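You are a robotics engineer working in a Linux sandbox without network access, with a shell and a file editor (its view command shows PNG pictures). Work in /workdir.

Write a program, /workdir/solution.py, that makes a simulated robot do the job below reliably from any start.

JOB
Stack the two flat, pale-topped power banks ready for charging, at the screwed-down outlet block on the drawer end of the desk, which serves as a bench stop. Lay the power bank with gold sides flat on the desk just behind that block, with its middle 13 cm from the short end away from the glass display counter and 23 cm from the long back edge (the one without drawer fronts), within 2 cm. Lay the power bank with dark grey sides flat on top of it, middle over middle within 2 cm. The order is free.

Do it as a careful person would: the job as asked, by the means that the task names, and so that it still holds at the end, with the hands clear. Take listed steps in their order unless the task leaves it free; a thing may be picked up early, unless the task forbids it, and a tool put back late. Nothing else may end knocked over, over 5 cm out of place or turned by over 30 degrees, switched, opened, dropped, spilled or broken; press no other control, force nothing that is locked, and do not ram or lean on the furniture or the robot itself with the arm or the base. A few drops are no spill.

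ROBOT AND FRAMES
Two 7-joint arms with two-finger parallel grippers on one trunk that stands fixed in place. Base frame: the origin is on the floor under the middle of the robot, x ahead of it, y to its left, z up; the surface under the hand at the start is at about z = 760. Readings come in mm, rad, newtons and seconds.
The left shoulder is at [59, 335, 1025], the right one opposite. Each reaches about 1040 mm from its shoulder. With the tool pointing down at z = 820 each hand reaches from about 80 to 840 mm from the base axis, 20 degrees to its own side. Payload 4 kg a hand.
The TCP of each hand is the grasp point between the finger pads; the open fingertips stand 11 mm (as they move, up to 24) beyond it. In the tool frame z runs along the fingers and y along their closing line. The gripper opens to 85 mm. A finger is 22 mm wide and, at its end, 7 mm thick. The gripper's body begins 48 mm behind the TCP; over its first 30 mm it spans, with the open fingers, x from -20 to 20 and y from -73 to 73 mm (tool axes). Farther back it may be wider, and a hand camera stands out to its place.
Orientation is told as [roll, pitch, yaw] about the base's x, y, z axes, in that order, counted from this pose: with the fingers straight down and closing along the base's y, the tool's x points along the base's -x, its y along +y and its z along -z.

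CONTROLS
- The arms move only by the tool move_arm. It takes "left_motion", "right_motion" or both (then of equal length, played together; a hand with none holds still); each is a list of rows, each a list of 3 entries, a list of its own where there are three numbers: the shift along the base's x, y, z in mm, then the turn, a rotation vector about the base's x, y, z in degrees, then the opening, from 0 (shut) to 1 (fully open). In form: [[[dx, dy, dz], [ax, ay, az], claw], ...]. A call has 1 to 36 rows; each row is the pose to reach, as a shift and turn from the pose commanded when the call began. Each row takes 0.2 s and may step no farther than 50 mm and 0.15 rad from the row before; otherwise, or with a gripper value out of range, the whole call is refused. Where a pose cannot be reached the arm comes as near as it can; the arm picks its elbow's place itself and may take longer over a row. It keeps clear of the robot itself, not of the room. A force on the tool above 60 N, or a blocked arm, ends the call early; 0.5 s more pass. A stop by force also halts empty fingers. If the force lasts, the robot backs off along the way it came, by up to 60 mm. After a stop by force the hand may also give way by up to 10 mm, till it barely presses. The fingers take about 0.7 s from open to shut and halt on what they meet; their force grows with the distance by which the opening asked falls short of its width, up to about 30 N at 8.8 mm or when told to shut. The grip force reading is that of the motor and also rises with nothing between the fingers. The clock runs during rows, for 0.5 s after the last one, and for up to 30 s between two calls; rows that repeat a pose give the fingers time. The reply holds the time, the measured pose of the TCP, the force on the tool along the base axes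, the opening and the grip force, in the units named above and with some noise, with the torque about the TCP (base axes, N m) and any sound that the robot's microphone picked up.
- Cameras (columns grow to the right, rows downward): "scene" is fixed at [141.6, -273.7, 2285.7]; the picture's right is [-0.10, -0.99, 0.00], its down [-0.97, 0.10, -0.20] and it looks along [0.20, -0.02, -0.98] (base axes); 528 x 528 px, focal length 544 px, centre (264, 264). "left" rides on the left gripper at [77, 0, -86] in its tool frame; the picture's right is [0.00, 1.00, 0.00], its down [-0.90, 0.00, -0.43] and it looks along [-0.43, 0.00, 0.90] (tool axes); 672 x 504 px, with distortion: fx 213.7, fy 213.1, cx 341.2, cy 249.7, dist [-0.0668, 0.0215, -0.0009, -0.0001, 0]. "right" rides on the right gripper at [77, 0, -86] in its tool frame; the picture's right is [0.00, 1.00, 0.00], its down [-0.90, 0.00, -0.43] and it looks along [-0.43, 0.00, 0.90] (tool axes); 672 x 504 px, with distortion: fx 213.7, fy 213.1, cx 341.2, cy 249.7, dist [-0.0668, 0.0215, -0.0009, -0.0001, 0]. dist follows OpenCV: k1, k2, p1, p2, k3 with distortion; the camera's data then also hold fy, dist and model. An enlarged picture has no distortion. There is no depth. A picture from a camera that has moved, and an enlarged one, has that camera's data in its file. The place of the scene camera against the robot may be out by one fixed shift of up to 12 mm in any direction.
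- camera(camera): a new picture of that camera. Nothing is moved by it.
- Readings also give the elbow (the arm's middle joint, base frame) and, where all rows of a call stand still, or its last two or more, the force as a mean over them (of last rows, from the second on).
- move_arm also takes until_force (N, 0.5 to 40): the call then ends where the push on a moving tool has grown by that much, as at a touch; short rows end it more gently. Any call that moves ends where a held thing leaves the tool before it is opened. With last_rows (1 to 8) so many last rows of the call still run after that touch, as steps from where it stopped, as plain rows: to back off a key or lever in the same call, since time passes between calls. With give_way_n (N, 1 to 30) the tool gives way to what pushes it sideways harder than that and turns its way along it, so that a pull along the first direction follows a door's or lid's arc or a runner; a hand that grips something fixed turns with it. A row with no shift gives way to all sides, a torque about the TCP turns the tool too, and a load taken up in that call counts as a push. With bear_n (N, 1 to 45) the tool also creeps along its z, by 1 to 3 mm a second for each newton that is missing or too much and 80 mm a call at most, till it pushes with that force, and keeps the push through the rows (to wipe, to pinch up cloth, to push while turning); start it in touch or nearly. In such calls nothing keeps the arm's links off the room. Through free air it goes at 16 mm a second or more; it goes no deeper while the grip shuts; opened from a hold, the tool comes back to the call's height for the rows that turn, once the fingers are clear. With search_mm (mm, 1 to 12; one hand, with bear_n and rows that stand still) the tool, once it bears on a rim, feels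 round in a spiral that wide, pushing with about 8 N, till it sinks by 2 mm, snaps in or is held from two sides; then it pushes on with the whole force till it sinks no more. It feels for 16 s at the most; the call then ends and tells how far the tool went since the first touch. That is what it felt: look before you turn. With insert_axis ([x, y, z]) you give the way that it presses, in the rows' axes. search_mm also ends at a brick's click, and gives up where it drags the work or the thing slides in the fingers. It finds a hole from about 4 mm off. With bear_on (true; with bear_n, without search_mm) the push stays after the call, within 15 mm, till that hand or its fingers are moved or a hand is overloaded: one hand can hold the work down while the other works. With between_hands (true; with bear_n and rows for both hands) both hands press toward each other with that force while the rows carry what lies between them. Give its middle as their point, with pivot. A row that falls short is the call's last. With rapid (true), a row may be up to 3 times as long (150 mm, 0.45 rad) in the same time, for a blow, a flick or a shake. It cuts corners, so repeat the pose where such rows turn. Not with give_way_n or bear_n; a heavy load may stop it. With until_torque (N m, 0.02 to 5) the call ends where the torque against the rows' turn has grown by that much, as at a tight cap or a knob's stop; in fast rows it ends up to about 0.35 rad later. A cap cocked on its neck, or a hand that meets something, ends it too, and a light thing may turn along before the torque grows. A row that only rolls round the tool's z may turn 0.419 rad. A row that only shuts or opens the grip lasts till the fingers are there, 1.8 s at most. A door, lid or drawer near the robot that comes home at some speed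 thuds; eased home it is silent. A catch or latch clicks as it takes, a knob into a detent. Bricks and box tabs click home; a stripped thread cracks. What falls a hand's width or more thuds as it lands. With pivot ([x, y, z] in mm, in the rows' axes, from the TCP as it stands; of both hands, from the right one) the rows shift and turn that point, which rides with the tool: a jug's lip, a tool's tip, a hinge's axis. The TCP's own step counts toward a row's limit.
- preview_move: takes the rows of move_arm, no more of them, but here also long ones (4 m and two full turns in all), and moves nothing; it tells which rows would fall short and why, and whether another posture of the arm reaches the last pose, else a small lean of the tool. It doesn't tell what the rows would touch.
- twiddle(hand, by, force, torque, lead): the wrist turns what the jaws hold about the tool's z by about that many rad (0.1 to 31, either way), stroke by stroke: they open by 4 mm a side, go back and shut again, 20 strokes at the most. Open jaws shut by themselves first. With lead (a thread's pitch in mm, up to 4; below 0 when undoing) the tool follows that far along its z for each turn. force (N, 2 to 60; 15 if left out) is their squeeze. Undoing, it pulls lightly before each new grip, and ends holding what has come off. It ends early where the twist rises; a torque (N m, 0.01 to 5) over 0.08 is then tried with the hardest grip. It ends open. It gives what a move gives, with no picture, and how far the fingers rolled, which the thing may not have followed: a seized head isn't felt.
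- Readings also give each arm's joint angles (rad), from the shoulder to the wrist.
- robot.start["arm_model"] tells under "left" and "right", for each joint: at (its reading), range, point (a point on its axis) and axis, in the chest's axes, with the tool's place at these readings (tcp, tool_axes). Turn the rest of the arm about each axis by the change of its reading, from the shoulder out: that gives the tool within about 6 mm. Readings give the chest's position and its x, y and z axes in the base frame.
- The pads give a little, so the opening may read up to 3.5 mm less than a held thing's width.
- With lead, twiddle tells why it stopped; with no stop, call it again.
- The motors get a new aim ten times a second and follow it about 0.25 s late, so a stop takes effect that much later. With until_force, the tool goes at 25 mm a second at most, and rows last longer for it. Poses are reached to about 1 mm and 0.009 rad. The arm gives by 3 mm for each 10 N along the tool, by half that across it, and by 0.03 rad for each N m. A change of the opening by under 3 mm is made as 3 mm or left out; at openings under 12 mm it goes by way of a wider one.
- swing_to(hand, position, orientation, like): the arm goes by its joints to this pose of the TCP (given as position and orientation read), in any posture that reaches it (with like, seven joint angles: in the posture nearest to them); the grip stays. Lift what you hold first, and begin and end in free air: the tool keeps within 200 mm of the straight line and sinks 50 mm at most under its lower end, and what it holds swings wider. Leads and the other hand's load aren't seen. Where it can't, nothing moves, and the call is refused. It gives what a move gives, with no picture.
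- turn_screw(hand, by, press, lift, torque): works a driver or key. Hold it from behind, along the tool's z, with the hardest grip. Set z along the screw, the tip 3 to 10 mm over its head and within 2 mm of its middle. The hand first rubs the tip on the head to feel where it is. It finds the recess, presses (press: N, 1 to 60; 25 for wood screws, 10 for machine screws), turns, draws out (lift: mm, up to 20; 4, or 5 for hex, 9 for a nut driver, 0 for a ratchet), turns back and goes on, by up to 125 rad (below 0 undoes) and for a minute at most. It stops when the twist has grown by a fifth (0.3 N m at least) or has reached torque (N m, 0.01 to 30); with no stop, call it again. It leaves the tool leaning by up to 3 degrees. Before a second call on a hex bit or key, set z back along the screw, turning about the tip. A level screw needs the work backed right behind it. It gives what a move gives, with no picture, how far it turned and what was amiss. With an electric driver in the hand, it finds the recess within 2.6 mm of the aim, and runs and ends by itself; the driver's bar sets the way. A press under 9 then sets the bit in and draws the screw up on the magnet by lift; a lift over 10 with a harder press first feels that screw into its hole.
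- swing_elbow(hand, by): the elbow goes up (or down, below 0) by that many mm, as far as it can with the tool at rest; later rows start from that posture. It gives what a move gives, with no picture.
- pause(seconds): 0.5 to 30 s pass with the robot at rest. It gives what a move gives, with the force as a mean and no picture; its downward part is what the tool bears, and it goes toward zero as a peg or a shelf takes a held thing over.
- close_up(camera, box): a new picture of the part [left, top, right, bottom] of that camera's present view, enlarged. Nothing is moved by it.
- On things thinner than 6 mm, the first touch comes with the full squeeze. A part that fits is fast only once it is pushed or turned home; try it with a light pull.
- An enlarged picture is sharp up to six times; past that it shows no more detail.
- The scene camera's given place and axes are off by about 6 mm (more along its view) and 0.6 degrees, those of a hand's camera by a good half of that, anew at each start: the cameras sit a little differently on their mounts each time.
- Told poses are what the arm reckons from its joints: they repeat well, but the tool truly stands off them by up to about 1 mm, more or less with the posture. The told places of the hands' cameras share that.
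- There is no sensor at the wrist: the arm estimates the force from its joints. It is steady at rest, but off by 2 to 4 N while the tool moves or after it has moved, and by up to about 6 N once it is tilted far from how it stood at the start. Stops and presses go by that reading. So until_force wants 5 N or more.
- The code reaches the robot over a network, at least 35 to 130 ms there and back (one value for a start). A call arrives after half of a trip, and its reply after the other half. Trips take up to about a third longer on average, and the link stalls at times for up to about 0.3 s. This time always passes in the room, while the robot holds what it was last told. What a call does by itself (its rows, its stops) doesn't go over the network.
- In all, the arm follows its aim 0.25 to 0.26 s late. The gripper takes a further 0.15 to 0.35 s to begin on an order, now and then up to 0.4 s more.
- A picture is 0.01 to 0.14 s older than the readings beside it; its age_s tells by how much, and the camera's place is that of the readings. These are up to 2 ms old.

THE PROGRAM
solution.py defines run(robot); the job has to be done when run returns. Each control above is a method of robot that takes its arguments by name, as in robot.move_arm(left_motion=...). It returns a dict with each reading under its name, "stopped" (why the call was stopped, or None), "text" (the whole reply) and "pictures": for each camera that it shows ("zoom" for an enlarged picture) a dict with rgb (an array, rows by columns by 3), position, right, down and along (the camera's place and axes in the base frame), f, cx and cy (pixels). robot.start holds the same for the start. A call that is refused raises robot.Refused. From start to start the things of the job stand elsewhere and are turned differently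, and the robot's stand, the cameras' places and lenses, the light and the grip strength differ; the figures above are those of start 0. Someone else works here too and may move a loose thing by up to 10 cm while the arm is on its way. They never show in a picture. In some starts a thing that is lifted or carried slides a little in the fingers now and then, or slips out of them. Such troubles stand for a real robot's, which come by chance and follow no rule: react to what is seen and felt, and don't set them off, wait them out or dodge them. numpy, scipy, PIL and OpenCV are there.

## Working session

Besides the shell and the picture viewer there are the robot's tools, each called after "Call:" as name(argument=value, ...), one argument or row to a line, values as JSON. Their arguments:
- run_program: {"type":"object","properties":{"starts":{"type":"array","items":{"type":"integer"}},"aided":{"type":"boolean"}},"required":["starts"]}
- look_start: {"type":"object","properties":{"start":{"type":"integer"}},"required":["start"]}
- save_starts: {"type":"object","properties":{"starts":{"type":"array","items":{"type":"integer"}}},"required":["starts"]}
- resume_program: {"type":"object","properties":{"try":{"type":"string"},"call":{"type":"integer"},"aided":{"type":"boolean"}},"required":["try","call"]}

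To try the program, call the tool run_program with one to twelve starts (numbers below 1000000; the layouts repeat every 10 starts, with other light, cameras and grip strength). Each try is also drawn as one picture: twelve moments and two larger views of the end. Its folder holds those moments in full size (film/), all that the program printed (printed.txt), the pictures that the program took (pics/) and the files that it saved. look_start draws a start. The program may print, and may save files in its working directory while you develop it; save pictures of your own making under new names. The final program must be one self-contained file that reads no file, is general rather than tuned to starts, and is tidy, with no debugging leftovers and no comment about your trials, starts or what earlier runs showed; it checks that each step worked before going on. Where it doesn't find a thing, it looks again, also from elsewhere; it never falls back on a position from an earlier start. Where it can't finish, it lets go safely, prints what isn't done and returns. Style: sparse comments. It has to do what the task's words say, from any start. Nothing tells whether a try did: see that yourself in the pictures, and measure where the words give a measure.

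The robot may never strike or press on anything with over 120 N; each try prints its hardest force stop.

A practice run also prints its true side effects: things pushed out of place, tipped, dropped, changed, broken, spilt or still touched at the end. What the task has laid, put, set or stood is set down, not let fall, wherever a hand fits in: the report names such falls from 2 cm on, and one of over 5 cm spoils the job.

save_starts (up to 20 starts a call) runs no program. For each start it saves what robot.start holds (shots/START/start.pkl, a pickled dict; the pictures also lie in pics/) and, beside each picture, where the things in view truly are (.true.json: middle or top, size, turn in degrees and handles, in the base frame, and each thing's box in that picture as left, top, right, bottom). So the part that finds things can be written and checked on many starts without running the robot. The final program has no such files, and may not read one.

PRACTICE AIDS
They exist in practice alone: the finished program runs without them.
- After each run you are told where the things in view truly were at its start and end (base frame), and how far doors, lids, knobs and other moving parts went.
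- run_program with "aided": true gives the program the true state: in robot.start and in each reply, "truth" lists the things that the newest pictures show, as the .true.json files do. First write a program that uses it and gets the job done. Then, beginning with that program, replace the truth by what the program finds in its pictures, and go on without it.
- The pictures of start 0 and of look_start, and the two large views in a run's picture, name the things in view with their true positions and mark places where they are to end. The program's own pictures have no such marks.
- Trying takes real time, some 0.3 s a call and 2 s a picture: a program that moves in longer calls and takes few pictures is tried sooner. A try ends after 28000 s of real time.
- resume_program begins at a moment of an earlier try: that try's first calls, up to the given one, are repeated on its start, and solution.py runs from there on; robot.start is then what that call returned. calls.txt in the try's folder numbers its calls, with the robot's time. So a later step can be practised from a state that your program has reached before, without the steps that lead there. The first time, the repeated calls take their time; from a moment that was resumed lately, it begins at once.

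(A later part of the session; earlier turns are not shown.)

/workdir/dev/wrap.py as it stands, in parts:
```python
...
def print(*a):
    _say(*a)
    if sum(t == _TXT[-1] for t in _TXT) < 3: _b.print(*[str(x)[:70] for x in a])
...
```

View /workdir/runs/013_start107/film.png

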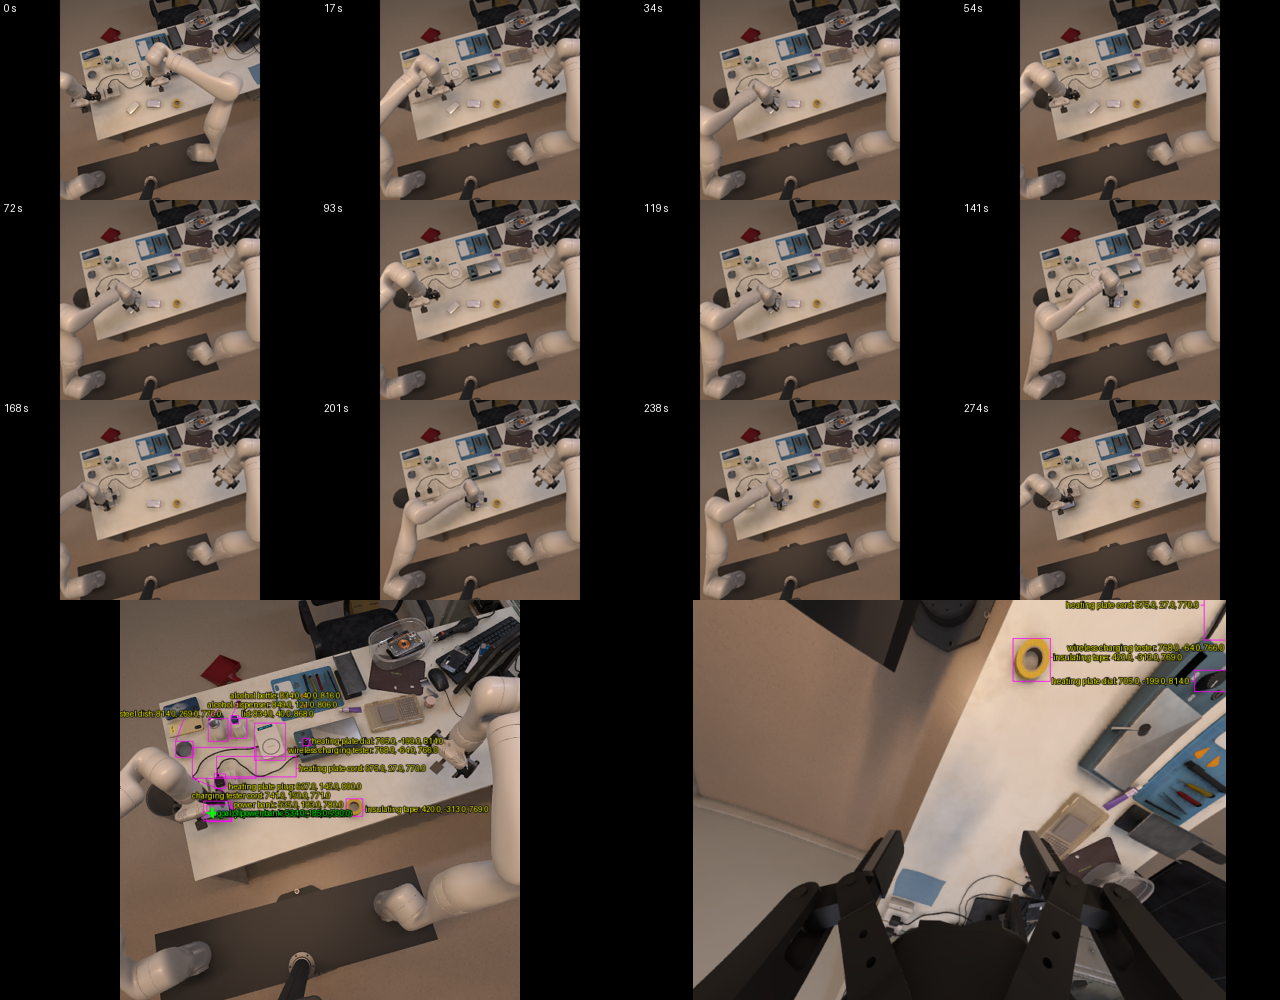

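```bash
cd /workdir && cmp solution.py dev/core.py && echo same && ls -l solution.py && ls -ld runs/013_* && python3 -c "import ast;ast.parse(open('solution.py').read());print('parses')" && for d in runs/013_*; do echo "== $d"; cat $d/printed.txt; done
```

```text
same
-rw-r--r-- 1 agent agent 33821 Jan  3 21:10 solution.py
drwxr-xr-x 4 agent agent 4096 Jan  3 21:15 runs/013_start100
drwxr-xr-x 4 agent agent 4096 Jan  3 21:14 runs/013_start101
drwxr-xr-x 4 agent agent 4096 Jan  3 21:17 runs/013_start102
drwxr-xr-x 4 agent agent 4096 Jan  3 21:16 runs/013_start103
drwxr-xr-x 4 agent agent 4096 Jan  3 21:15 runs/013_start104
drwxr-xr-x 4 agent agent 4096 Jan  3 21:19 runs/013_start105
drwxr-xr-x 4 agent agent 4096 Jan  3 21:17 runs/013_start106
drwxr-xr-x 4 agent agent 4096 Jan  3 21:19 runs/013_start107
drwxr-xr-x 4 agent agent 4096 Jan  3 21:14 runs/013_start108
drwxr-xr-x 4 agent agent 4096 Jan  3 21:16 runs/013_start109
parses
== runs/013_start100
The power banks are stacked.
== runs/013_start101
The power banks are stacked.
== runs/013_start102
Looking again: stopped in row 1 (left hand): the held thing left the tool; the commanded pose is now the measured one.
Looking again: stopped in row 5 (left hand): the held thing left the tool; the commanded pose is now the measured one.
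Looking again: stopped in row 4 (left hand): the held thing left the tool; the commanded pose is now the measured one.
The power banks are stacked.
== runs/013_start103
Looking again: stopped in row 3 (left hand): the held thing left the tool; the commanded pose is now the measured one.
Looking again: stopped in row 3 (left hand): the held thing left the tool; the commanded pose is now the measured one.
The power banks are stacked.
== runs/013_start104
The power banks are stacked.
== runs/013_start105
Looking again: stopped in row 3 (left hand): the held thing left the tool; the commanded pose is now the measured one.
Looking again: the grey bank slipped out.
Looking again: stopped in row 16 (left hand): the held thing left the tool; the commanded pose is now the measured one.
Looking again: stopped in row 7 (left hand): the held thing left the tool; the commanded pose is now the measured one.
Looking again: stopped in row 6 (left hand): the held thing left the tool; the commanded pose is now the measured one.
The power banks are stacked.
== runs/013_start106
Looking again: a finger met something beside the gold bank.
Looking again: stopped in row 3 (left hand): the held thing left the tool; the commanded pose is now the measured one.
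Looking again: stopped in row 11 (left hand): the held thing left the tool; the commanded pose is now the measured one.
The power banks are stacked.
== runs/013_start107
Looking again: stopped in row 1 (left hand): the held thing left the tool; the commanded pose is now the measured one.
Looking again: the gold bank slipped out.
Looking again: the bank slipped out on its way down.
Looking again: stopped in row 11 (left hand): the held thing left the tool; the commanded pose is now the measured one.
Looking again: stopped in row 10 (left hand): the held thing left the tool; the commanded pose is now the measured one.
The power banks are stacked.
== runs/013_start108
The power banks are stacked.
== runs/013_start109
Looking again: stopped in row 6 (left hand): the held thing left the tool; the commanded pose is now the measured one.
The power banks are stacked.
```

```bash
cd /workdir && wc -l solution.py && cat solution.py | head -c 29000
```

```text
722 solution.py
"""Stack the two power banks behind the outlet block: gold sides below, dark grey sides on top.

Lengths are in mm and yaws in degrees. Desk coordinates are (distance from the back edge,
distance from the short end at the outlet block).
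"""
from contextlib import suppress
from dataclasses import dataclass

import cv2
import numpy as np
from scipy import ndimage, signal
from scipy.optimize import least_squares
from scipy.spatial.transform import Rotation

DESK_Z = 760.0
GOAL = np.array([230.0, 130.0])
FINGER_ROOM = np.array([-6.0, 0.0])  # taken from the tolerance, for the finger beside the block
LENGTH = 100.0
WIDTH = {"gold": 50.0, "grey": 54.0}
THICK = {"gold": 13.0, "grey": 14.0}
RIM = {"gold": 1.8, "grey": 2.0}
GOLDEN = 0.2  # see colours()
FULL_OPENING = 85.0
TRAVEL_Z = DESK_Z + 145.0
CLOSE_Z = DESK_Z + 70.0
CARRY_LIFT = 34.0
TIP_GAP = 1.5  # between the fingertips and what a gripped bank lies on
TURNING_LINE = 185.0  # up to here a bank can be turned without meeting the block
VIEWPOINTS = (((190, 300), 250, 0), ((170, 470), 230, 0), ((170, 150), 200, 0),
              ((160, 230), 230, 90), ((130, 380), 270, 50))  # place, height, yaw
HOME = {"left": ((450.0, 100.0, 1080.0), 0.0), "right": ((400.0, -540.0, 1080.0), -60.0)}  # place, yaw
POSTURE = [-0.3, 0.4, -0.7, 1.4, 0.3, 1.4, 2.3]  # elbow up and out, the wrist free to turn outward
REACH = 700.0
ROUNDS = 40
UP = np.array([0.0, 0.0, 1.0])


class Retry(Exception):
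    """A step did not work; look again and carry on from what is seen."""


class GiveUp(Exception):
    """The job cannot be finished."""


def heading(yaw):
    return np.array([np.cos(np.radians(yaw)), np.sin(np.radians(yaw))])


def turn(yaw):
    return Rotation.from_euler("z", yaw, degrees=True)


def wrap(angle, about, period=180.0):
    return (angle - about + period / 2) % period - period / 2 + about


def at_height(xy, z):
    return np.concatenate([xy, np.full(np.shape(xy)[:-1] + (1,), z)], axis=-1)


def grid(centre, yaw, along, across):
    return centre + along[:, None, None] * heading(yaw) + across[None, :, None] * heading(yaw + 90)


def nearest(places, xy):
    if len(places) == 0:
        raise GiveUp("there is no free place on the desk")
    return places[np.linalg.norm(places - xy, axis=1).argmin()]


def tip_length(opening):
    """How far the fingertips stand beyond the TCP: they swing on links."""
    return np.sqrt(57.2 ** 2 - (opening / 2 - 6) ** 2) - 33.0


@dataclass
class Desk:
    corner: np.ndarray
    yaw: float

    @property
    def axes(self):
        return np.array([heading(self.yaw), heading(self.yaw - 90)])

    def to_base(self, place):
        return self.corner + np.asarray(place, float) @ self.axes

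    def to_desk(self, point):
        return (np.asarray(point)[..., :2] - self.corner) @ self.axes.T


@dataclass
class Bank:
    kind: str
    top: np.ndarray  # middle of the top face
    axes: np.ndarray  # columns: along, across, normal
    quality: float = 0.0

    @property
    def xy(self):
        return (self.top - self.axes[:, 2] * THICK[self.kind] / 2)[:2]

    @property
    def yaw(self):
        return np.degrees(np.arctan2(self.axes[1, 0], self.axes[0, 0]))

    @property
    def tilt(self):
        return np.degrees(np.arccos(min(self.axes[2, 2], 1.0)))

    @property
    def raised(self):
        return self.top[2] - THICK[self.kind] - DESK_Z

    @property
    def on_desk(self):
        return self.raised < 1 and self.tilt < 1

    def distance(self, xy):
        local = np.abs((xy - self.xy) @ np.array([heading(self.yaw), heading(self.yaw + 90)]).T)
        return np.linalg.norm(np.maximum(local - [LENGTH / 2, WIDTH[self.kind] / 2], 0), axis=-1)


class View:
    """A hand camera's picture, sampled at points of the base frame."""

    def __init__(self, picture, mount):
        self.picture = picture
        self.remount(mount)
        self.rgb = np.asarray(picture["rgb"], np.float32)
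        grey = self.rgb.mean(axis=2)
        self.white = np.median(self.rgb[grey >= np.percentile(grey, 75)], axis=0)
        # Gold, dark grey and the floor all lack blue, so they stand out from the desk in this channel.
        self.pale = self.rgb[..., 2] / max(self.white[2], 1)
        self.blue = np.log(self.pale + 0.15)
        dark = (grey < 0.36 * self.white.mean()).astype(np.uint8)
        dark[:int(picture["cy"]) + 15] = 0
        labels = cv2.connectedComponents(cv2.morphologyEx(dark, cv2.MORPH_OPEN, np.ones((9, 9))))[1]
        gripper = np.isin(labels, labels[-1][labels[-1] > 0]).astype(np.uint8)
        self.clear = 1 - cv2.dilate(gripper, np.ones((15, 15)))
        self.clear[:3] = self.clear[-3:] = self.clear[:, :3] = self.clear[:, -3:] = 0

    def remount(self, mount):
        told = np.array([self.picture[name] for name in ("right", "down", "along")], float).T
        self.position = np.asarray(self.picture["position"], float) + told @ mount[:3]
        self.axes = told @ Rotation.from_rotvec(mount[3:]).as_matrix()

    def sample(self, image, points):
        """The image's values at a 2-D array of points, and which of the points are in sight."""
        lens = self.picture
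        local = (points - self.position) @ self.axes
        depth = np.maximum(local[..., 2], 1.0)
        x, y = np.clip(local[..., 0] / depth, -3, 3), np.clip(local[..., 1] / depth, -3, 3)
        k1, k2, p1, p2, k3 = lens.get("dist", np.zeros(5))
        r2 = x * x + y * y
        gain = 1 + r2 * (k1 + r2 * (k2 + r2 * k3))
        col = lens["f"] * (x * gain + 2 * p1 * x * y + p2 * (r2 + 2 * x * x)) + lens["cx"]
        row = lens.get("fy", lens["f"]) * (y * gain + p1 * (r2 + 2 * y * y) + 2 * p2 * x * y) + lens["cy"]
        col, row = (col - 0.5).astype(np.float32), (row - 0.5).astype(np.float32)
        values = cv2.remap(image, col, row, cv2.INTER_LINEAR, borderMode=cv2.BORDER_REPLICATE)
        return values, cv2.remap(self.clear, col, row, cv2.INTER_NEAREST) > 0

    def onto_level(self, rays, z):
        return self.position + rays * ((z - self.position[2]) / rays[..., 2:])


def rough_corner(view):
    """The desk's corner to the robot's left, from where the pale top borders on the floor."""
    xy = grid(np.zeros(2), 0, np.arange(100.0, 760, 2), np.arange(-400.0, 640, 2))
    pale, seen = view.sample(view.pale, at_height(xy, DESK_Z))
    pale = (pale > 0.75) & seen
    floor = cv2.morphologyEx((~pale & seen).astype(np.uint8), cv2.MORPH_OPEN, np.ones((13, 13))) > 0
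    borders = xy[1:][pale[1:] & floor[:-1]], xy[:, :-1][pale[:, :-1] & floor[:, 1:]]
    best, desk = 0, None
    for yaw in np.arange(-35, 35, 0.5):
        axes = Desk(np.zeros(2), yaw).axes
        counts = np.array([np.histogram(points @ axis, 1000, (-1000, 1000))[0]
                           for points, axis in zip(borders, axes)])
        counts = ndimage.convolve1d(counts, [1, 1, 1], axis=1)
        votes = counts.max(axis=1)
        if votes.min() > 50 and votes.sum() > best:
            best, desk = votes.sum(), Desk((counts.argmax(axis=1) * 2.0 - 999) @ axes, yaw)
    return desk


def edge_rays(view, desk):
    """Sight lines (camera axes) to the desk's back edge and to its short end."""
    across, along = np.arange(-18, 18.1, 0.25), np.arange(15.0, 420, 4)
    rays = []
    for inward, onward in (desk.axes, desk.axes[::-1]):
        xy = desk.corner + along[:, None, None] * onward + across[None, :, None] * inward
        pale, seen = view.sample(view.pale, at_height(xy, DESK_Z))
        peak = ndimage.gaussian_filter1d(pale, 4, axis=1, order=1)[:, 16:-16].argmax(axis=1) + 16
        rows = np.arange(len(along))
        inside, outside = pale[rows, peak + 16], pale[rows, peak - 16]
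        good = seen.all(axis=1) & (inside > 0.65) & (outside < 0.82 * inside)
        local = (at_height(xy[rows, peak][good], DESK_Z) - view.position) @ view.axes
        rays.append(local[np.linalg.norm(local[:, :2], axis=1) < 1.3 * local[:, 2]])
    return rays


def fit_desk(views, desk):
    """Fit the desk's corner and the error of the camera's mount to the edges in all views."""
    rays = [edge_rays(view, desk) for view in views]
    if sum(min(len(back), len(end)) >= 10 for back, end in rays) < 2:
        return None

    def misses(x):
        guess, out = Desk(x[:2], x[2]), []
        for view, edges in zip(views, rays):
            view.remount(x[3:])
            out += [guess.to_desk(view.onto_level(edge @ view.axes.T, DESK_Z))[:, i]
                    for i, edge in enumerate(edges)]
        return np.concatenate(out)

    spread = np.array([1.5, 1.5, 1.5, 0.003, 0.003, 0.003])
    fit = least_squares(lambda x: np.r_[misses(x), 0.5 * x[3:] / spread],
                        np.r_[desk.corner, desk.yaw, np.zeros(6)], loss="soft_l1", x_scale="jac")
    if np.percentile(np.abs(misses(fit.x)), 75) > 2.0:
        return None
    return Desk(fit.x[:2], fit.x[2]), fit.x[3:]


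def outline_candidates(view, centre, radius, z):
    """Places and yaws where a pale rectangle of a power bank's size has a rim on all sides."""
    pixel = 1.5
    half = int((radius + 60) / pixel)
    steps = np.arange(-half, half + 1) * pixel
    blue, seen = view.sample(cv2.GaussianBlur(view.blue, (0, 0), 0.7),
                             at_height(grid(centre, 0, steps, steps), z))
    blue = cv2.GaussianBlur(blue, (0, 0), 0.6)
    layers = np.dstack([cv2.Sobel(blue, -1, 0, 1) / 8, cv2.Sobel(blue, -1, 1, 0) / 8,
                        seen.astype(np.float32)])
    found = []
    for yaw in range(0, 180, 3):
        c, s = heading(yaw).tolist()
        warp = np.array([[c, s, half * (1 - c - s)], [-s, c, half * (1 - c + s)]])
        dx, dy, seen = cv2.split(cv2.warpAffine(layers, warp, blue.shape,
                                                flags=cv2.INTER_LINEAR | cv2.WARP_INVERSE_MAP))
        slopes, sides = (dx * c + dy * s, dy * c - dx * s), []
        for axis, offset, span in ((0, 48.5, 34), (1, 24.5, 80)):
            box = (1, int(span / pixel)) if axis else (int(span / pixel), 1)
            share = np.maximum(cv2.blur(seen, box), 0.5)
            for sign in (1, -1):
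                edge = np.maximum(-sign * slopes[axis] - np.abs(slopes[1 - axis]), 0)
                edge = cv2.blur(seen * edge / (edge + 0.015), box) / share
                edge = cv2.dilate(edge, np.ones((1, 3) if axis else (3, 1)))
                sides.append(np.roll(edge, -sign * round(offset / pixel), axis))
        score = 0.75 * np.mean(sides, axis=0) + 0.25 * np.min(sides, axis=0)
        for i, j in np.argwhere((score > 0.3) & (score == cv2.dilate(score, np.ones((15, 15))))):
            if np.hypot(steps[i], steps[j]) < radius:
                found.append((score[i, j], centre + steps[i] * heading(yaw) + steps[j] * heading(yaw + 90), yaw))
    kept = []
    for _, xy, yaw in sorted(found, key=lambda item: -item[0]):
        if len(kept) < 8 and all(np.linalg.norm(xy - other) > 15 for other, _ in kept):
            kept.append((xy, yaw))
    return kept


def face_outline(kind):
    """Points on the straight edges of the top face, their outward normals and their side's number."""
    a, b = LENGTH / 2 - RIM[kind], WIDTH[kind] / 2 - RIM[kind]
    points = [(t, s * b) for s in (1, -1) for t in np.linspace(9 - a, a - 9, 30)]
    points += [(s * a, t) for s in (1, -1) for t in np.linspace(8 - b, b - 8, 15)]
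    side = np.repeat(np.arange(4), (30, 30, 15, 15))
    return np.array(points), np.array([[0.0, 1], [0, -1], [1, 0], [-1, 0]])[side], side


def fit_bank(view, guess):
    """Fit the top face's pose to the rim. Its quality is the share of the rim that agrees."""
    points, normals, side = face_outline(guess.kind)
    top, axes, total = guess.top.copy(), guess.axes.copy(), np.zeros(6)
    prior = np.array([0.01, 0.01, 0.03, 5.0, 5.0, 0.01])
    for reach in (6.0, 4.0, 2.5, 2.0):
        steps = np.arange(-reach - 2, reach + 2.01, 0.25)
        probes = top + (points[:, None] + steps[:, None] * normals[:, None]) @ axes[:, :2].T
        blue, seen = view.sample(view.blue, probes)
        seen = seen.all(axis=1)
        fall = -4 * ndimage.gaussian_filter(blue, (0.7, 2), order=(0, 1))[:, 8:-8]
        # While the search is wide, the first clear edge counts: a stronger one may be a neighbour's.
        enough = np.minimum(0.08 if reach > 3 else np.inf, fall.max(axis=1, keepdims=True))
        peak = ((fall >= enough) & (fall >= ndimage.maximum_filter1d(fall, 3, axis=1))).argmax(axis=1)
        strength = np.maximum(fall[np.arange(len(peak)), peak], 0)
        eye = (view.position - top) @ axes
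        offset = steps[8:-8][peak]
        trust = seen * strength / (strength + 0.02) * (peak > 0) * (peak < fall.shape[1] - 1)
        rise = ((points - eye[:2]) * normals).sum(axis=1) / eye[2]
        slopes = np.c_[normals, rise, rise * points[:, 1], -rise * points[:, 0],
                       points[:, 0] * normals[:, 1] - points[:, 1] * normals[:, 0]]
        weight = trust
        for _ in range(6):
            step = np.linalg.lstsq(np.vstack([slopes * weight[:, None], np.diag(prior)]),
                                   np.r_[offset * weight, -prior * total], rcond=None)[0]
            miss = offset - slopes @ step
            weight = trust / np.hypot(1, miss / 0.7)
        total += step
        top, axes = top + axes @ step[:3], axes @ Rotation.from_rotvec(step[3:]).as_matrix()
    agrees = seen & (np.abs(miss) < 1.0) & (strength > 0.012)
    support = [agrees[side == i].sum() / max(seen[side == i].sum(), 0.3 * (side == i).sum()) for i in range(4)]
    return Bank(guess.kind, top, axes, 0.75 * np.mean(support) + 0.25 * min(support))


def colours(view, bank):
    """Against the desk: how golden the bank is (None if overexposed) and how pale its top."""
    points, normals, _ = face_outline(bank.kind)
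    steps = np.arange(0, 20, 0.5)
    rgb, seen = view.sample(view.rgb, bank.top + (points[:, None] + steps[:, None] * normals[:, None])
                            @ bank.axes[:, :2].T)
    inner = grid(np.zeros(2), 0, np.linspace(-42, 42, 29), np.linspace(-18, 18, 13))
    face, face_seen = view.sample(view.rgb, bank.top + inner @ bank.axes[:, :2].T)
    seen = seen.all(axis=1)
    if seen.sum() < 10 or not face_seen.any():
        return None, 0.0
    desk, face = np.maximum(np.median(rgb[seen, -8:], axis=(0, 1)), 1), np.maximum(face[face_seen], 1)
    pale = np.percentile((face / desk).mean(axis=1), 3)
    rim = rgb[seen, :10] / desk
    rim = rim[np.arange(len(rim)), rim[..., 2].argmin(axis=1)]
    yellow = (rim[:, :2].mean(axis=1) - rim[:, 2]) / np.maximum(1 - rim[:, 2], 0.3)
    warmth = 1 - np.median(face[:, 2] / face[:, 1]) * desk[1] / desk[2]
    golden = yellow.mean() + 0.5 * np.median(rim[:, 0]) + 2 * warmth
    overexposed = max(desk[1], np.median(face[:, 2])) > 245
    return None if overexposed and golden > GOLDEN else golden, pale


def settled(view, bank, on_desk=False):
    """Use the known height of a bank that lies flat on the desk or on the other one."""
    if not on_desk and (bank.tilt > 9 or (bank.tilt > 5.5 and bank.raised > 3)):
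        return bank
    level = 0.0 if on_desk or bank.raised < 7 else THICK["grey" if bank.kind == "gold" else "gold"]
    top = view.onto_level(bank.top - view.position, DESK_Z + level + THICK[bank.kind])
    return Bank(bank.kind, top, turn(bank.yaw).as_matrix(), bank.quality)


def identify(view, top, yaw):
    """The power bank with that outline, or None. Its width tells its kind where its colour does not."""
    fits = {kind: fit_bank(view, Bank(kind, top, turn(yaw).as_matrix())) for kind in WIDTH}
    bank = min(fits.values(), key=lambda fit: fit.tilt + min(abs(fit.raised), abs(fit.raised - 13.5))
               - 20 * fit.quality)
    golden, pale = colours(view, bank)
    if golden is not None:
        bank = fits["gold" if golden > GOLDEN else "grey"]
    sure = bank.quality > (0.75 if abs(bank.raised) < 5 and bank.tilt < 5 else 0.88)
    return bank if sure and pale > 0.6 and -12 < bank.raised < 28 and bank.tilt < 30 else None


def find_banks(view, desk, centre, radius):
    """The power banks within the radius, the clearest first."""
    banks, z = [], DESK_Z + 18
    for xy, yaw in outline_candidates(view, centre, radius, z):
        inward, along = desk.to_desk(xy)
        if inward < GOAL[0] + 45 or along > 2 * GOAL[1]:  # the outlet block is a pale rectangle too
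            banks.append(identify(view, at_height(xy, z), yaw))
    return sorted(filter(None, banks), key=lambda bank: -bank.quality)


def held_offset(view, tcp, yaw, kind):
    """How far along the yaw the held bank's middle lies from the TCP, from its end at the camera."""
    along, z = np.arange(5.0, 100, 0.5), tcp[2] - tip_length(WIDTH[kind]) - TIP_GAP + THICK[kind]
    blue, _ = view.sample(view.blue, at_height(grid(tcp[:2], yaw + 180, along, np.arange(-15.0, 16)), z))
    fall = -ndimage.gaussian_filter1d(np.median(blue, axis=1), 2, order=1)
    edges = signal.find_peaks(fall, height=max(0.015, 0.5 * fall.max()))[0]
    return LENGTH / 2 - RIM[kind] - along[edges[0]] if len(edges) else 0.0


def gold_underneath(view, desk):
    """The middle of the covered gold bank, from the side that it shows to the back edge."""
    inward, along = GOAL[0] + np.arange(-80, 10, 0.5), GOAL[1] + np.arange(-80.0, 81)
    places = np.stack(np.meshgrid(inward, along, indexing="ij"), axis=-1)
    rgb, seen = view.sample(view.rgb, at_height(desk.to_base(places), DESK_Z + 2))
    rgb = cv2.GaussianBlur(rgb, (0, 0), 1.5) / np.median(rgb[:40], axis=(0, 1))
    warm = rgb[..., :2].mean(axis=2)
    yellow = seen & (warm - rgb[..., 2] > 0.22 * (warm + 0.1))
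    side = yellow.sum(axis=0) >= 4
    if side.sum() < 0.7 * LENGTH:
        return None
    foot = np.median(inward[yellow[:, side].argmax(axis=0)])
    return desk.to_base((foot + WIDTH["gold"] / 2, np.percentile(along[side], (3, 97)).mean()))


def free_places(view, desk):
    """Places behind the turning line where the desk is bare for a bank and the fingers."""
    places = np.stack(np.meshgrid(np.arange(10.0, 260, 2), np.arange(10.0, 700, 2), indexing="ij"), axis=-1)
    blue, seen = view.sample(view.blue, at_height(desk.to_base(places), DESK_Z))
    clutter = ~seen | (ndimage.gaussian_gradient_magnitude(blue, 1.0) > 0.035)
    bare = ~ndimage.maximum_filter(clutter, (55, 70), mode="constant", cval=1)
    return desk.to_base(places[bare & (places[..., 0] < TURNING_LINE)])


class Hand:
    def __init__(self, robot, side):
        self.robot, self.side = robot, side
        self.sign = 1 if side == "left" else -1
        self.shoulder = np.array(robot.start["arm_model"][side]["point"][1][:2])
        self.reply = robot.start
        self.claw = 1.0
        self.mount = np.zeros(6)

    def reading(self, name):
        return np.array(self.reply[f"{self.side}_{name}"], float)

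    @property
    def position(self):
        return self.reading("position")

    @property
    def yaw(self):
        return wrap(np.degrees(self.reading("orientation")[2]), 90 * self.sign, 360)

    def grip_yaw(self, yaw):
        return wrap(yaw, 90 * self.sign)

    def reaches(self, xy, spare=0.0):
        return np.linalg.norm(xy - self.shoulder, axis=-1) < REACH - spare

    def holds(self, kind):
        return self.claw == 0 and -4 < self.reading("opening") - WIDTH[kind] < 3

    def look(self):
        return View(self.robot.camera(camera=self.side)["pictures"][self.side], self.mount)

    def play(self, rows, **options):
        self.reply = self.robot.move_arm(**{f"{self.side}_motion": rows}, **options)
        return self.reply["stopped"]

    def set_opening(self, opening):
        self.claw = min(opening / FULL_OPENING, 1.0)
        self.play([[[0, 0, 0], [0, 0, 0], self.claw]] * 2)

    def shift(self, by, rotvec=np.zeros(3), step=40.0, **options):
        """Move in a straight line; returns why it was stopped, or None."""
        count = int(max(np.linalg.norm(by) / step, np.linalg.norm(rotvec) / 0.13)) + 1
        for first in range(0, count, 36):
            parts = np.arange(1, min(36, count - first) + 1) / count
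            stopped = self.play([[(by * part).tolist(), np.degrees(rotvec * part).tolist(), self.claw]
                                 for part in parts], **options)
            if stopped:
                return stopped
        return None

    def go(self, position, yaw, step=40.0, normal=UP, **options):
        """Go to that place, with the fingers pointing against the normal."""
        if abs(yaw - self.yaw) > 170:
            self.go((self.position + position) / 2, (self.yaw + yaw) / 2, step, **options)
        wanted = Rotation.from_rotvec(np.cross(UP, normal)) * turn(yaw)
        rotvec = (wanted * Rotation.from_euler("xyz", self.reading("orientation")).inv()).as_rotvec()
        stopped = self.shift(position - self.position, rotvec, step, **options)
        if stopped or np.linalg.norm(self.position - position) > 8:
            raise Retry(stopped or f"the {self.side} hand fell short of its place")

    def feel_to(self, position, force=7.0):
        """Creep towards that place; true if something stopped the hand on the way."""
        return bool(self.shift(position - self.position, step=2.5, until_force=force))

    def rise(self):
        for _ in range(6):
            missing = TRAVEL_Z - self.position[2]
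            if missing < 5:
                return
            if missing > 90:
                self.shift(UP * 45, step=12)
            else:
                self.shift(UP * missing)
        raise GiveUp(f"the {self.side} hand does not come up")

    def travel(self, xy, z, yaw):
        self.rise()
        self.go(at_height(xy, max(z, TRAVEL_Z)), yaw)
        if z < TRAVEL_Z:
            self.go(at_height(xy, z), yaw)

    def go_home(self):
        """Go high above the desk, and there into a posture that leaves the joints room."""
        place, yaw = HOME[self.side]
        if np.linalg.norm(self.position - place) > 5:
            with suppress(Retry):
                self.travel(np.array(place[:2]), place[2], yaw)
        if np.abs(self.reading("joint angles") - POSTURE).max() > 1.0:
            self.shift(UP * (place[2] - self.position[2]))
            with suppress(self.robot.Refused):
                self.reply = self.robot.swing_to(hand=self.side, position=list(place),
                                                 orientation=[0.0, 0.0, float(np.radians(yaw))], like=POSTURE)

    def set_down(self, level):
        """Lower what the hand holds until it rests, expected at that level, and let go of it."""
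        width = float(self.reading("opening"))
        on_desk = at_height(self.position[:2], DESK_Z + tip_length(width))
        for force in (7.0, 12.0):
            self.feel_to(on_desk - 8 * UP, force)
            if self.reading("opening") < width - 5:
                raise Retry("the bank slipped out on its way down")
            if self.position[2] < on_desk[2] + level + 6:
                break
        self.set_opening(width + 6)
        self.rise()

    def let_go(self):
        if self.claw == 0:
            self.set_opening(0)
            if self.reading("opening") > 5:
                self.set_down(0.0)
        self.rise()
        if self.claw < 1:
            self.set_opening(FULL_OPENING)


class Job:
    def __init__(self, robot):
        self.robot = robot
        self.left, self.right = Hand(robot, "left"), Hand(robot, "right")
        self.desk = None
        self.gold_place = None  # where gold was last seen to lie in place
        self.failed_at = None  # where a bank could not be picked up

    def look_from(self, desk, place, height, yaw):
        self.left.travel(desk.to_base(place), DESK_Z + height, desk.yaw + yaw)
        return self.left.look()

    def measure_desk(self):
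        for x, y, z in ((450, 100, 1080), (400, 220, 1120), (360, 20, 1100), (500, 320, 1080)):
            self.left.travel(np.array([x, y], float), z, 0)
            views = [self.left.look()]
            desk = rough_corner(views[0])
            if desk is None:
                continue
            # Seen with the hand turned several ways, the camera's own error shows and is taken out.
            for viewpoint in (((130, 60), 180, 90), ((50, 130), 180, 170), VIEWPOINTS[0]):
                views.append(self.look_from(desk, *viewpoint))
            fit = fit_desk(views, desk)
            if fit:
                self.desk, self.left.mount = fit
                return
        raise GiveUp("the desk's corner was not found")

    def from_above(self, rough):
        """Measure a bank again from as nearly straight above as the left hand gets."""
        out = rough.xy - self.left.shoulder
        self.left.travel(self.left.shoulder + out * min(REACH / np.linalg.norm(out), 1.0), TRAVEL_Z,
                         self.left.grip_yaw(rough.yaw))
        view = self.left.look()
        return [settled(view, bank) for bank in find_banks(view, self.desk, rough.xy, 130)]

    def survey(self):
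        """Look until both banks are found, or one that lies on something; also tells what is free."""
        desk, banks, free = self.desk, {}, np.empty((0, 2))
        for place, height, yaw in VIEWPOINTS * 2:
            try:
                view = self.look_from(desk, place, height, yaw)
            except Retry:
                self.left.go_home()
                continue
            free = np.vstack([free, free_places(view, desk)])
            for rough in find_banks(view, desk, desk.to_base((160, place[1] + 30)), 330):
                if len(banks) < 2 and all(bank.distance(rough.xy) > 0 for bank in banks.values()):
                    banks.update({bank.kind: bank for bank in reversed(self.from_above(rough))})
            if len(banks) == 2 or not all(bank.on_desk for bank in banks.values()):
                for bank in banks.values():
                    free = free[bank.distance(free) > 75]
                return banks, free
        raise GiveUp("no power bank was found with " + " or ".join(set(WIDTH) - set(banks)) + " sides")

    def close_in(self, hand, bank):
        """Come down over the bank with the fingers ready, following it if it has moved."""
        kind, yaw, close = bank.kind, hand.grip_yaw(bank.yaw), False
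        for _ in range(12):
            if close:
                hand.go(at_height(bank.xy, CLOSE_Z + bank.raised), yaw, step=5, until_force=12)
            else:
                hand.travel(bank.xy, TRAVEL_Z, yaw)
            view = hand.look()
            seen = next((new for new in find_banks(view, self.desk, bank.xy, 130) if new.kind == kind), None)
            if seen is None:
                raise Retry(f"the {kind} bank is not where it was")
            # The right camera's mount is not measured, so its heights are not trusted.
            seen = settled(view, seen, on_desk=bank.on_desk and hand is self.right)
            moved = np.linalg.norm(seen.xy - bank.xy) + abs(wrap(seen.yaw - yaw, 0)) / 2
            bank, yaw = seen, wrap(seen.yaw, yaw)
            if close and moved < 3.5:
                return bank, yaw
            if not hand.reaches(bank.xy, -5):
                raise Retry(f"the {kind} bank is too far for the {hand.side} hand")
            if not close and moved < 10:
                tight = not bank.on_desk or self.desk.to_desk(bank.xy)[0] > TURNING_LINE + 25
                hand.set_opening(WIDTH[kind] + (10 if tight else 22))
            close = moved < 10
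        raise Retry(f"the {kind} bank does not lie still")

    def pick(self, hand, bank):
        bank, yaw = self.close_in(hand, bank)
        normal, tips = bank.axes[:, 2], tip_length(hand.reading("opening"))
        level = bank.top + normal * (tips - THICK[bank.kind])  # fingertips level with its underside
        hand.go(level + 30 * normal, yaw, step=5, normal=normal, until_force=12)
        hand.feel_to(level + normal * (-10 if bank.on_desk else 2))
        if (hand.position - level) @ normal > (4.5 if bank.on_desk else 6.5):
            raise Retry(f"a finger met something beside the {bank.kind} bank")
        hand.shift(normal * (tip_length(WIDTH[bank.kind]) - tips + TIP_GAP * bank.on_desk))
        hand.set_opening(0)
        if not hand.holds(bank.kind):
            raise Retry(f"the {bank.kind} bank was missed")

    def carry(self, hand, kind, route):
        """Carry the bank low over the desk along the route, lined up with the block."""
        yaw, offset = hand.grip_yaw(self.desk.yaw + 90), 0.0
        z = DESK_Z + CARRY_LIFT + tip_length(WIDTH[kind])
        inward, along = self.desk.to_desk(hand.position)
        legs = [(hand.position[:2], hand.yaw)]
        lined_up = abs(yaw - hand.yaw) < 8 and along < 2 * GOAL[1]
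        if inward > TURNING_LINE + 10 and not lined_up:
            legs.append((self.desk.to_base((TURNING_LINE, along)), hand.yaw))
        for xy, leg_yaw in legs + [(xy, yaw) for xy in route]:
            hand.go(at_height(xy - offset * heading(leg_yaw), z), leg_yaw, step=15)
            if not hand.holds(kind):
                raise Retry(f"the {kind}
```

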